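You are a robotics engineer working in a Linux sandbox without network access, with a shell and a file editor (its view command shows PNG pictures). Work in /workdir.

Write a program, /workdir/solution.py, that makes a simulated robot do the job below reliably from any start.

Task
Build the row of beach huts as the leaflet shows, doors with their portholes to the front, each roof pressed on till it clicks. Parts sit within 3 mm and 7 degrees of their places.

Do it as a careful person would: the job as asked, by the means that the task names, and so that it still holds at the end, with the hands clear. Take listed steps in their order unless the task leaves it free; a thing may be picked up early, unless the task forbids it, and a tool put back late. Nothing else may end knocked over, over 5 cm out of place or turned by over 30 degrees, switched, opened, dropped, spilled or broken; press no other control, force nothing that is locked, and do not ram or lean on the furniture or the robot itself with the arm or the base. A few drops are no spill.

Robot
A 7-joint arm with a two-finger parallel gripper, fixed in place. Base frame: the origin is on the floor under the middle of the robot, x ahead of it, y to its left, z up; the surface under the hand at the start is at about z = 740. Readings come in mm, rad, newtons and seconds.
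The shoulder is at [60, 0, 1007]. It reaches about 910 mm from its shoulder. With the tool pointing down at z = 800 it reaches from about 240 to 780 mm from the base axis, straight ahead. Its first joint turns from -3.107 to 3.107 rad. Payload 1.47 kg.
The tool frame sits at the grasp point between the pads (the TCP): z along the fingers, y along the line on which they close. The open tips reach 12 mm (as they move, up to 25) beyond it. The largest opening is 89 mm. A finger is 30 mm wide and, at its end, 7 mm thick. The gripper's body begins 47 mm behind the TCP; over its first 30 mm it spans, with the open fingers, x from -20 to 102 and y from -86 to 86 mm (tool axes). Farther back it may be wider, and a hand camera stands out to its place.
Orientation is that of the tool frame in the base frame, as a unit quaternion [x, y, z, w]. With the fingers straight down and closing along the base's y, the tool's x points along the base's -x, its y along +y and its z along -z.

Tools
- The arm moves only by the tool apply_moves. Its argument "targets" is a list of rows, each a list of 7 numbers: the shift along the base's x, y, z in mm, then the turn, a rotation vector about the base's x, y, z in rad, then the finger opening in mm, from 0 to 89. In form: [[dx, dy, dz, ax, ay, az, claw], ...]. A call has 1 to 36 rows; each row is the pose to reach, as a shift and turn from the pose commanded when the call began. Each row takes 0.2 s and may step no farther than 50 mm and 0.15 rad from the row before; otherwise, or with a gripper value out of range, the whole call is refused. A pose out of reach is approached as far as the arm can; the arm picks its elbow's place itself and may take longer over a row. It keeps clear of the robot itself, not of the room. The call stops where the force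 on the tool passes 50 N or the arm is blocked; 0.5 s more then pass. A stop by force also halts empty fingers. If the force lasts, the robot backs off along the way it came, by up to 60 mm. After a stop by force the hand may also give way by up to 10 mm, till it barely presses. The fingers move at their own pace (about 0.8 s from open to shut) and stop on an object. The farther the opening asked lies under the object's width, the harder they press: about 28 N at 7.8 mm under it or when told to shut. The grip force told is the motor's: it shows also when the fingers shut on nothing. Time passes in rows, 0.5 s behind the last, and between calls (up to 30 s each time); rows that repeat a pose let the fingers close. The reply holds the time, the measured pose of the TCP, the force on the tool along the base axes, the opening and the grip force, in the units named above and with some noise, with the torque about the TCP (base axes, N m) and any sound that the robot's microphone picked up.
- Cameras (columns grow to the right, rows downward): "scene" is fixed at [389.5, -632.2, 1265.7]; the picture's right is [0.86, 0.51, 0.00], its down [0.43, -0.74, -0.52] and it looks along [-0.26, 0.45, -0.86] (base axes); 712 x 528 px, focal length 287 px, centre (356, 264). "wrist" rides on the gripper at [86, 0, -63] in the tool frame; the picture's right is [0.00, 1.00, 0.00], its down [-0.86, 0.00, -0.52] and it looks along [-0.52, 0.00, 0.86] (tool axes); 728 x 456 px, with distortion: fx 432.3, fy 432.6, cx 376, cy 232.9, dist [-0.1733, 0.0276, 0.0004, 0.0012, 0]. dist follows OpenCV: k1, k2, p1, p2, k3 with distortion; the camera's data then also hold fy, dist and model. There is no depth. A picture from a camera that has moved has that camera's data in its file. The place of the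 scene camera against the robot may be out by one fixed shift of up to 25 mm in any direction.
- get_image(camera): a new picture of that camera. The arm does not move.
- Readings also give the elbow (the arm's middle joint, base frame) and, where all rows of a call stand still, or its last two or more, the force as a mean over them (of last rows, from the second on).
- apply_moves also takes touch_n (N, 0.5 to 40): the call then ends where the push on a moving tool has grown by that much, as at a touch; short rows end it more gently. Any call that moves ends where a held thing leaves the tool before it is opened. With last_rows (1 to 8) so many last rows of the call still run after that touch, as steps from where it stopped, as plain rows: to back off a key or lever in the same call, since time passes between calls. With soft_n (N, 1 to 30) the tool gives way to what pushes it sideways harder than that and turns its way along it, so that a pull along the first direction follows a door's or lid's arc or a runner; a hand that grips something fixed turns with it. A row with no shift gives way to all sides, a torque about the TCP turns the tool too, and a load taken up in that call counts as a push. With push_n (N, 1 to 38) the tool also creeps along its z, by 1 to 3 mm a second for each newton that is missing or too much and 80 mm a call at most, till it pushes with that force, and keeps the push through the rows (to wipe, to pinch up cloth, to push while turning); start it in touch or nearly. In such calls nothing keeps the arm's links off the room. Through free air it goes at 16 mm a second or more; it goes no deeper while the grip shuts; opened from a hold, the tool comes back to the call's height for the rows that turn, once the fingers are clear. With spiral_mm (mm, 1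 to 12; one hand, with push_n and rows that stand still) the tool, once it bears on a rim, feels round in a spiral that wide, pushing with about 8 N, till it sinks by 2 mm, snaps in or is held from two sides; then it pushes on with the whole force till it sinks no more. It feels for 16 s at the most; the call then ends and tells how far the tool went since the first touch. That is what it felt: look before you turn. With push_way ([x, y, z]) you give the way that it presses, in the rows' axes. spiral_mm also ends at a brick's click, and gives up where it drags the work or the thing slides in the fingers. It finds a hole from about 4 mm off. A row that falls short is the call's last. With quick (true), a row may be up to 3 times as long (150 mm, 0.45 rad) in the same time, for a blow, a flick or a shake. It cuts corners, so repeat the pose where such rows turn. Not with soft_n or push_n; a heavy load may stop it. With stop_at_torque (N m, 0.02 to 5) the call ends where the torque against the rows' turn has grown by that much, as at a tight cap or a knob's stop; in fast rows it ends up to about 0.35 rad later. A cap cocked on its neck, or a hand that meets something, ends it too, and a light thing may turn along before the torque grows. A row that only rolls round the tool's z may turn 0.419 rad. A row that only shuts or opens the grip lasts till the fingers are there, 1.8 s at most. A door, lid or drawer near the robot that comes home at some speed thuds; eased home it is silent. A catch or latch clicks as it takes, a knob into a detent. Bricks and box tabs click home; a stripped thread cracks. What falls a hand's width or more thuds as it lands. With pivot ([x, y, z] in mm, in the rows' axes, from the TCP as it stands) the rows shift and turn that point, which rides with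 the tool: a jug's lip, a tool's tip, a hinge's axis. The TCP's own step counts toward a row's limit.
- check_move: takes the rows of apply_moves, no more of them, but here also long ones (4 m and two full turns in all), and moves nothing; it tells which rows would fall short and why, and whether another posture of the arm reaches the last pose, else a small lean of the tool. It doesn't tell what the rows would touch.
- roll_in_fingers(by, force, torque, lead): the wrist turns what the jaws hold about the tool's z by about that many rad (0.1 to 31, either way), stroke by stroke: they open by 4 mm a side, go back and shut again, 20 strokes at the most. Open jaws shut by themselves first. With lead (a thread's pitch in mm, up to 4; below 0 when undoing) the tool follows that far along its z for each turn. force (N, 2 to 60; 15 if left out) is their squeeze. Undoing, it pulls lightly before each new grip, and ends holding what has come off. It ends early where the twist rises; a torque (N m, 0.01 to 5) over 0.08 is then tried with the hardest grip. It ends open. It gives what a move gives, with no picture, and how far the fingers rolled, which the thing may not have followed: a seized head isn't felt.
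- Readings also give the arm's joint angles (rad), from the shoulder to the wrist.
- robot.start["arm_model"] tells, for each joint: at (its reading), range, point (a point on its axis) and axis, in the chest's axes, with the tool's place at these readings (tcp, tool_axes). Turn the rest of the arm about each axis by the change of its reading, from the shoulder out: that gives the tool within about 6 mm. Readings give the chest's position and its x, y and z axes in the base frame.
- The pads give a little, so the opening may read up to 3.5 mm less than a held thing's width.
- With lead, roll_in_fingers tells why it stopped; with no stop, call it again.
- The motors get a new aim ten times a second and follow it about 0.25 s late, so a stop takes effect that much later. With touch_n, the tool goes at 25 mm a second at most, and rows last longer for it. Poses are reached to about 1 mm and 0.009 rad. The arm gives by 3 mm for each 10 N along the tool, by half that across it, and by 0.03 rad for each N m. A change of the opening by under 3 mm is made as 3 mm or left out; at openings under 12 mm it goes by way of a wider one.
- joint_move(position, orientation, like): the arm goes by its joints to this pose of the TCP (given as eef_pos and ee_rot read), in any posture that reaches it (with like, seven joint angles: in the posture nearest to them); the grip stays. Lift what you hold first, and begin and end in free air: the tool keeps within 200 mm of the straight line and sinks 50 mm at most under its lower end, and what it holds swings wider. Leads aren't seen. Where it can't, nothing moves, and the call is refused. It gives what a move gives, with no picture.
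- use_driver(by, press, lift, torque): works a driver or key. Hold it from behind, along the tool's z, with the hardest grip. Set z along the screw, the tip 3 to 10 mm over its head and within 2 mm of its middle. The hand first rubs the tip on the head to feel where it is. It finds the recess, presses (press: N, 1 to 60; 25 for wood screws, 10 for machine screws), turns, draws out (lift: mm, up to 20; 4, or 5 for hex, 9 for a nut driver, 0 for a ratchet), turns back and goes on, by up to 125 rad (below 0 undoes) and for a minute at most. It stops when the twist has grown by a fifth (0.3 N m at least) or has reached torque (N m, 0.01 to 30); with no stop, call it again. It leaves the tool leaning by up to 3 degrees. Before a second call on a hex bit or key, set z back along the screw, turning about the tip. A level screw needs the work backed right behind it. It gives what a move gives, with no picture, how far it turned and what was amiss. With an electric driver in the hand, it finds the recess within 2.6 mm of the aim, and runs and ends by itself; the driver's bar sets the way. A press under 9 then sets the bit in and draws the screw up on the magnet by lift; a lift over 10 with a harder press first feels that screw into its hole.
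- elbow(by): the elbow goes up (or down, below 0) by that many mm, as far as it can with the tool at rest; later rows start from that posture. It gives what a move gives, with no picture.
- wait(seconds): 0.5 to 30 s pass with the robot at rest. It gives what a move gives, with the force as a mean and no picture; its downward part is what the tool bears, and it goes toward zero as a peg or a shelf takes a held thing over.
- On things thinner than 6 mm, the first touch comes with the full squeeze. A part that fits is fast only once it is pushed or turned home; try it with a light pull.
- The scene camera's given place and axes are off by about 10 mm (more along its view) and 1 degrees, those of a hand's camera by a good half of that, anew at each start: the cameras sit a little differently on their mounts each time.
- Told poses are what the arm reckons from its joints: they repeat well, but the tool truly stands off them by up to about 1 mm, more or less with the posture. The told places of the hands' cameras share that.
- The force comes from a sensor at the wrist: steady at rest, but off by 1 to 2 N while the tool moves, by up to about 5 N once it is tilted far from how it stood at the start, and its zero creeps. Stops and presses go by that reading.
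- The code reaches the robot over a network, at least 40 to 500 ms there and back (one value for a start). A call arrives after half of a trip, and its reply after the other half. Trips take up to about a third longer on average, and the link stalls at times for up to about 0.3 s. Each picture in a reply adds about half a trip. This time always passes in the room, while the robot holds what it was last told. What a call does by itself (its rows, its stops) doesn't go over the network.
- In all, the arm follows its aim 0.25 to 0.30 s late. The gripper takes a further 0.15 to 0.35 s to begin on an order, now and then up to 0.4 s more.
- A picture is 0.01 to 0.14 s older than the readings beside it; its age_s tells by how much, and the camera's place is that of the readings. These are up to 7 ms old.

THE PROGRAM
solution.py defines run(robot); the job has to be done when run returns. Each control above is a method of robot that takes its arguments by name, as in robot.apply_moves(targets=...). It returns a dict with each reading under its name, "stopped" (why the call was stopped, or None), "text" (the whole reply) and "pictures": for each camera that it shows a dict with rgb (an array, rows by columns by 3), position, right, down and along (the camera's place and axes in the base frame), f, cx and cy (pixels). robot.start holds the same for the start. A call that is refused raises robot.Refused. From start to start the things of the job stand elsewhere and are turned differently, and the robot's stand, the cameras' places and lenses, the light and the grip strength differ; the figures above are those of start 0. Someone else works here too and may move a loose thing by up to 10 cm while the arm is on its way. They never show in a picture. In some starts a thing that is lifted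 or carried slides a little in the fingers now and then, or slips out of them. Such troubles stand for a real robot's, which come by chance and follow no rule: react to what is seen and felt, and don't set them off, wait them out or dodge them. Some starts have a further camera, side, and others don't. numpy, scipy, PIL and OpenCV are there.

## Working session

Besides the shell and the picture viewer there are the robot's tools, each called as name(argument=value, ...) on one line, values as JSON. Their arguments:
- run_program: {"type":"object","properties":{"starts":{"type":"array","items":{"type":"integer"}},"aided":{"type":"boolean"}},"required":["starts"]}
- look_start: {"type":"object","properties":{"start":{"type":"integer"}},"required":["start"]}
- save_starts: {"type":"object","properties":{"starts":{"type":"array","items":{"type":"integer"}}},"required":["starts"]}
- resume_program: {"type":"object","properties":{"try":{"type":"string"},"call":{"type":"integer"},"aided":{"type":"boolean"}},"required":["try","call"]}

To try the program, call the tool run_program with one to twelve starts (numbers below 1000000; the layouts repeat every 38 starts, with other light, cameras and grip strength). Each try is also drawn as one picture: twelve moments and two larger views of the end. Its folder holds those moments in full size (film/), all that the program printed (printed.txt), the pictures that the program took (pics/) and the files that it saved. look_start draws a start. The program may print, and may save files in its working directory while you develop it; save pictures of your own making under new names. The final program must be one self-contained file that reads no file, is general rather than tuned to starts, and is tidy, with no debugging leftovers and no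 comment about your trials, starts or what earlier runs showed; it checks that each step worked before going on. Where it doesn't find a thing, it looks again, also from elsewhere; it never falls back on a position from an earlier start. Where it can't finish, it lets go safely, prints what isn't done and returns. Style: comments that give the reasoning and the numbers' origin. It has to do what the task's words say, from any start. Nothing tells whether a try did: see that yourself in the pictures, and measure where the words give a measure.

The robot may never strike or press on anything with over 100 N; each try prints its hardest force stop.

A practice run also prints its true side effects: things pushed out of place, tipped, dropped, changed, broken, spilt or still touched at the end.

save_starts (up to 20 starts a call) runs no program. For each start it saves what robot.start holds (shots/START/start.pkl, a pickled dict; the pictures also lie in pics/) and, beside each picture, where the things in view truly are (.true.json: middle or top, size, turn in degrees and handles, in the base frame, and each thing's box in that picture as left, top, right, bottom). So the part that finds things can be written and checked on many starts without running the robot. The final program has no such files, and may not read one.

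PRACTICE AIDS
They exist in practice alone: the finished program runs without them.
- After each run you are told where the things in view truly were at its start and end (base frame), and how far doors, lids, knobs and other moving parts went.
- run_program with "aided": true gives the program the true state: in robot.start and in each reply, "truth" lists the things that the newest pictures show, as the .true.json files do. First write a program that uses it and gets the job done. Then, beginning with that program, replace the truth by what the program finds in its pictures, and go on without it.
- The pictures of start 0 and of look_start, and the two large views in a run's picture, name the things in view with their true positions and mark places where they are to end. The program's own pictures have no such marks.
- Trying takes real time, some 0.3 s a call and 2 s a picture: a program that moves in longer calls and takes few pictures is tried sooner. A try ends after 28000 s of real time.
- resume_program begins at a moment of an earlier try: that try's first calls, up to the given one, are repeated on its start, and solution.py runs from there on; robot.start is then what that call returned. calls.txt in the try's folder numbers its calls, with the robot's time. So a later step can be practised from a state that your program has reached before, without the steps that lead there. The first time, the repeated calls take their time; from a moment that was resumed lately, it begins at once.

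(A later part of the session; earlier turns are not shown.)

View /workdir/v/a.png

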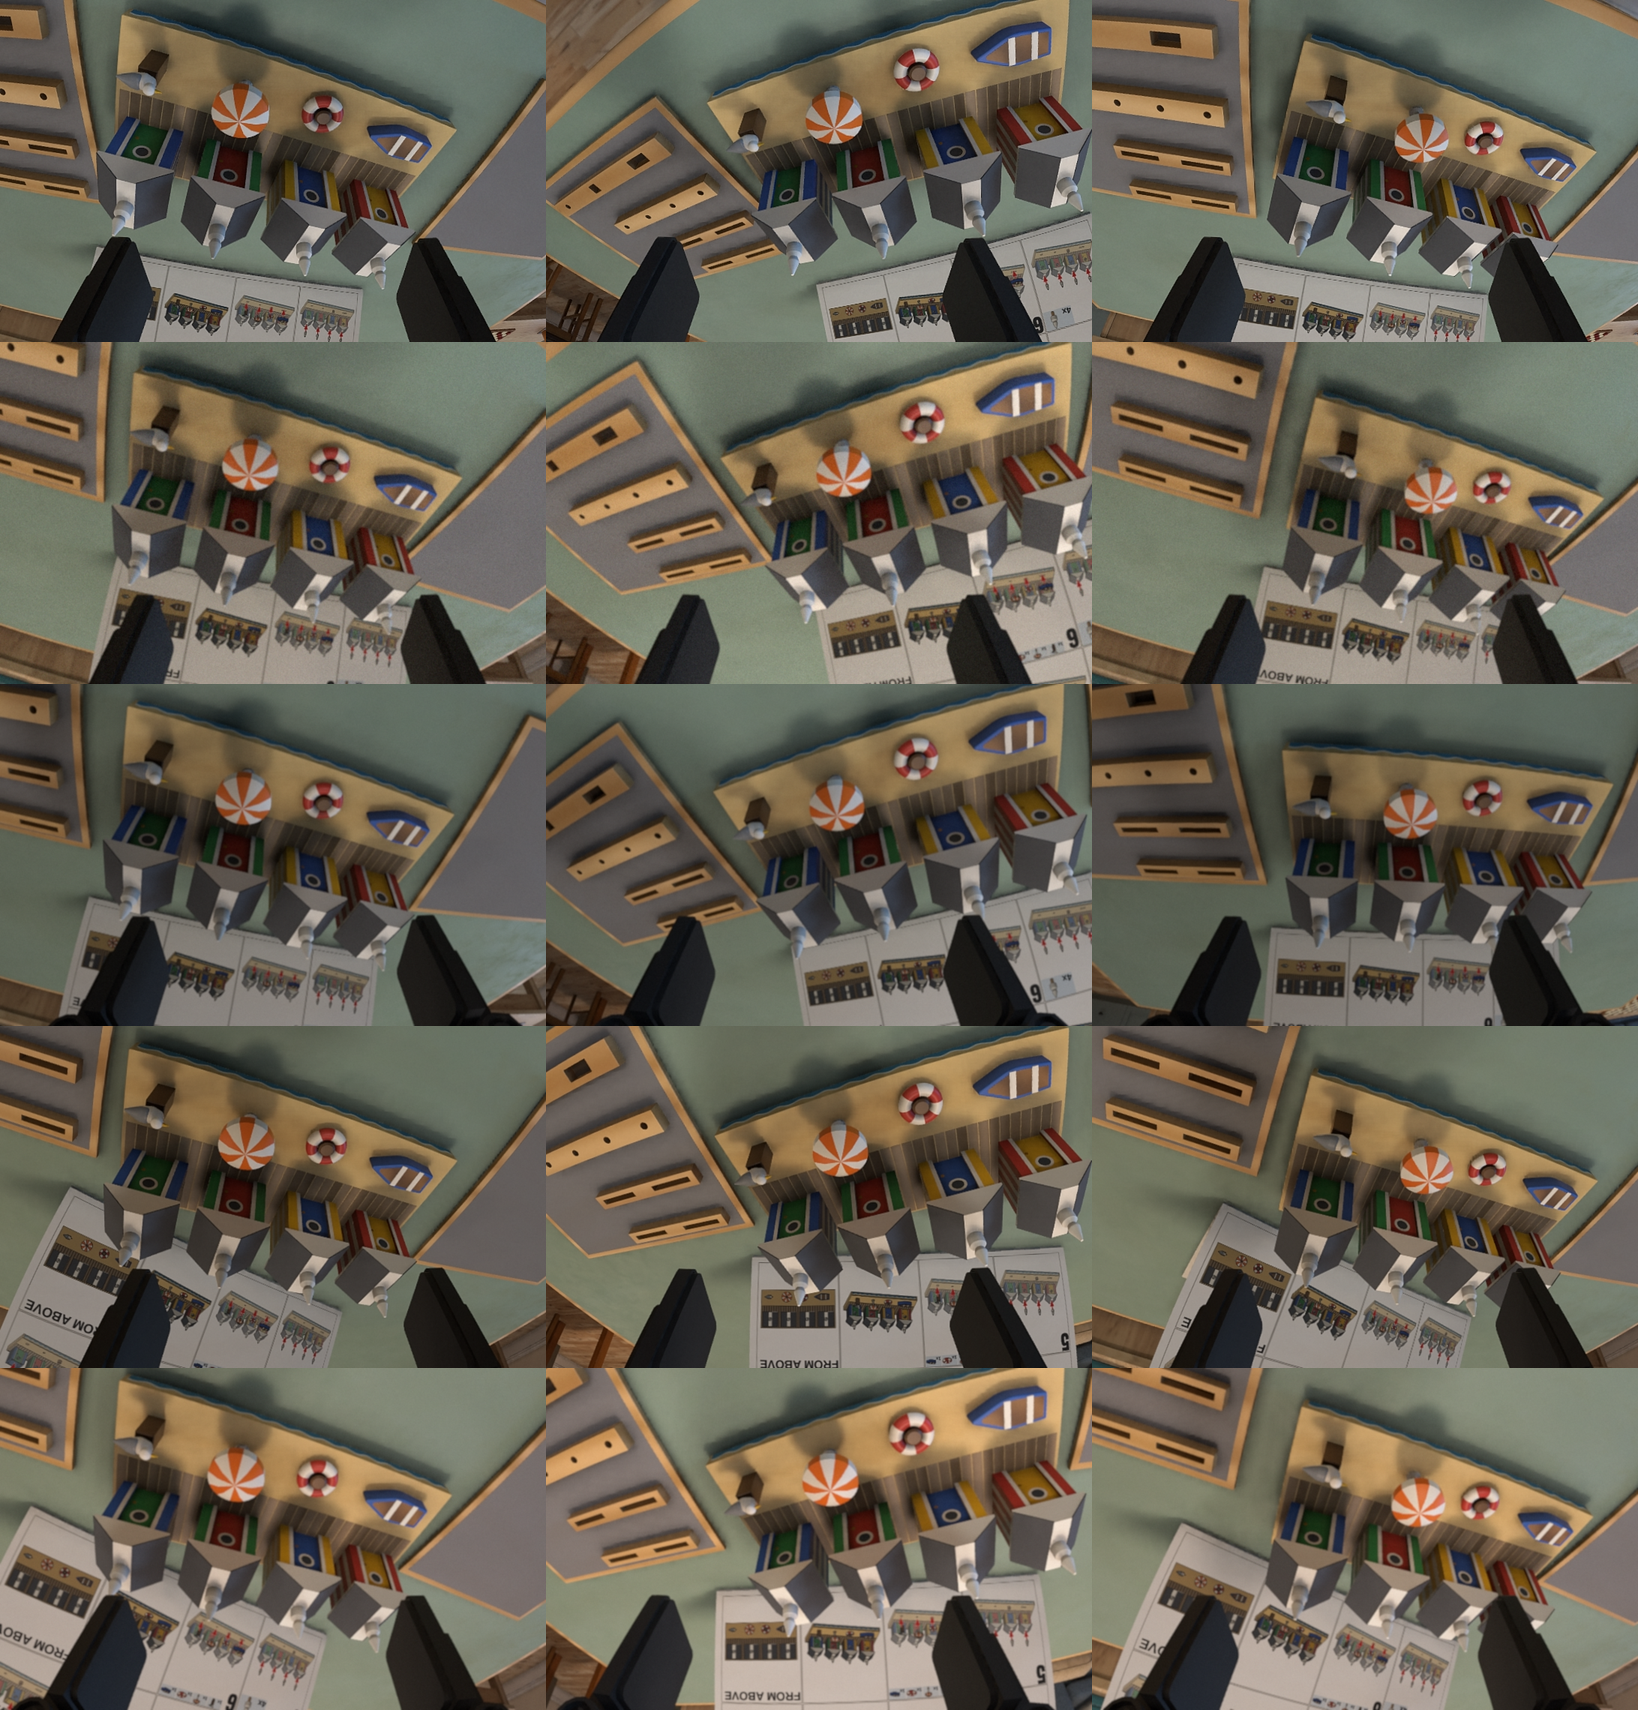

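```bash
cd /workdir; ls runs/037_start999; cat > dev/meas.py <<'E'
import numpy as np
# beach; 4 huts; 4 doors; boat; gull; parasol   (x, y, yaw) from the run replies
R={
12786:"444 -314 -137;553 -268 -137;499 -318 -138;444 -369 -137;390 -419 -137;539 -254 -137;485 -304 -137;430 -355 -137;376 -405 -137;482 -215 -137;325 -360 -137;380 -310 -137",
90008:"416 -429 -139;526 -387 -139;471 -435 -139;415 -483 -139;358 -532 -139;514 -372 -139;457 -420 -139;402 -468 -139;345 -517 -140;458 -331 -139;296 -471 -139;352 -423 -139",
2468:"408 -342 -137;517 -297 -137;462 -347 -137;408 -397 -138;354 -447 -137;503 -281 -137;449 -332 -138;394 -382 -138;340 -432 -137;447 -243 -137;290 -388 -137;344 -338 -137",
33333:"534 -390 -128;633 -327 -128;588 -385 -128;543 -443 -128;498 -502 -128;617 -314 -127;572 -373 -128;527 -431 -128;482 -490 -128;555 -286 -128;425 -455 -128;469 -397 -128",
650:"406 -418 -127;504 -353 -127;460 -412 -127;416 -471 -127;372 -530 -127;488 -341 -127;444 -400 -127;400 -460 -127;356 -518 -127;425 -313 -127;297 -484 -127;342 -426 -127",
4100:"447 0 -99;503 104 -99;492 31 -99;481 -42 -99;470 -115 -99;483 107 -99;472 34 -99;462 -40 -99;450 -112 -99;415 101 -98;383 -110 -99;394 -37 -99",
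77777:"452 -318 -133;557 -263 -133;507 -318 -133;456 -372 -133;406 -426 -133;542 -250 -133;492 -305 -132;442 -358 -133;392 -413 -132;483 -216 -133;337 -372 -133;387 -319 -133",
18001:"494 259 -92;539 368 -93;536 295 -93;532 221 -92;529 147 -92;519 370 -92;516 296 -93;512 221 -92;510 148 -92;451 356 -92;442 143 -93;446 216 -92",
56565:"541 -411 -131;644 -353 -131;595 -409 -131;547 -465 -131;499 -521 -131;629 -340 -131;580 -396 -130;532 -452 -130;484 -508 -131;567 -308 -130;429 -470 -131;476 -414 -131",
999:"534 -377 -131;637 -319 -131;588 -375 -131;540 -430 -131;491 -487 -131;621 -306 -131;573 -361 -131;525 -417 -131;476 -473 -130;561 -273 -131;421 -435 -131;469 -379 -131"}
A=[]
for s,t in R.items():
    a=np.array([r.split() for r in t.split(';')],float); th=np.radians(a[0,2]); c,n=np.cos(th),np.sin(th)
    d=a[1:,:2]-a[0,:2]; A.append(np.c_[d@[c,n],d@[-n,c],a[1:,2]-a[0,2]])
A=np.array(A); M=np.median(A,0); print(M[:,:2].round(1).tolist())
print('largest offset from the median place',np.hypot(*(A-M)[...,:2].T).max().round(1),'mm; largest turn',abs(A[...,2]).max())
E
python3 dev/meas.py; grep -n "SEATS\|HUT_X\|ROW_\|snap\|click" solution.py | cut -c1-170 | head -30; grep -n "open(\|^import\|^from\|np.load\|imwrite\|truth" solution.py; grep -n -i "#.*\(trial\|start [0-9]\|earlier run\|debug\|TODO\)" solution.py; python3 -m py_compile solution.py && echo compiles
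```

```text
calls.txt
film
film.png
pics
printed.txt
solution.py
[[-111.0, 39.7], [-37.4, 39.9], [36.5, 39.9], [110.6, 40.0], [-111.1, 19.6], [-36.9, 19.8], [37.0, 20.0], [110.6, 20.2], [-95.4, -47.1], [118.1, -47.1], [44.7, -46.6]]
largest offset from the median place 1.8 mm; largest turn 1.0
220:HUT_X = (-111, -37, 37, 111)    # the four plinths along the beach
230:    return solids + [("wood", chamfered(both(21.5, x), (26.6, 53.7), 0, 6.6, 1.2)) for x in HUT_X]
1092:        self.clicks = 0
1100:        self.clicks += bool(re.search("heard:.*(snap|click)", reply["text"]))
1894:        self.body, self.tries, self.parked, self.clicked = None, 0, False, False
1906:    huts = [Step("hut", (x, 40.15, 0), None, colour) for x, colour in zip(HUT_X, huts)]
2119:    def insert(self, T, entry, ring, snap):
2123:        down on the rim, it is lifted and tried again on a ring round the aim. snap is how far
2132:            if (arm.T - T)[2, 3] < max(entry - 2.5, 1.0) and self._push_home(here, entry, snap):
2136:    def _push_home(self, T, entry, snap):
2142:        arm, entered = self.arm, entry - min(entry - snap - 1, 4)
2145:        for touch, low, high in ((6, snap + 0.5, entry), (12, snap + 1.5, entered)):
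2149:        return (arm.T - T)[2, 3] < min(snap + 2.5, entered)
2154:        Push fits take up to 35 N. Tells whether it clicked.
2161:            arm.claw, clicks = 20, arm.clicks
2169:            if arm.clicks == clicks and (arm.T - T)[2, 3] < 5.5:
2172:        return arm.clicks > clicks
2331:        hand.trouble, clicks = plan.goal[:3, 3], arm.clicks
2342:            step.clicked = arm.clicks > clicks or hand.press(part)
2352:        """Counts a step as done if this part is seen to sit right, and a roof has clicked."""
2356:        if step.kind == "roof" and not step.clicked:
2357:            step.clicked = self.hand.press(part.at(goal))
2358:            if not step.clicked:
10:import copy
11:import functools
12:import itertools
13:import math
14:import re
16:import cv2
17:import numpy as np
18:from scipy.spatial import ConvexHull
19:from scipy.spatial.transform import Rotation
compiles
```

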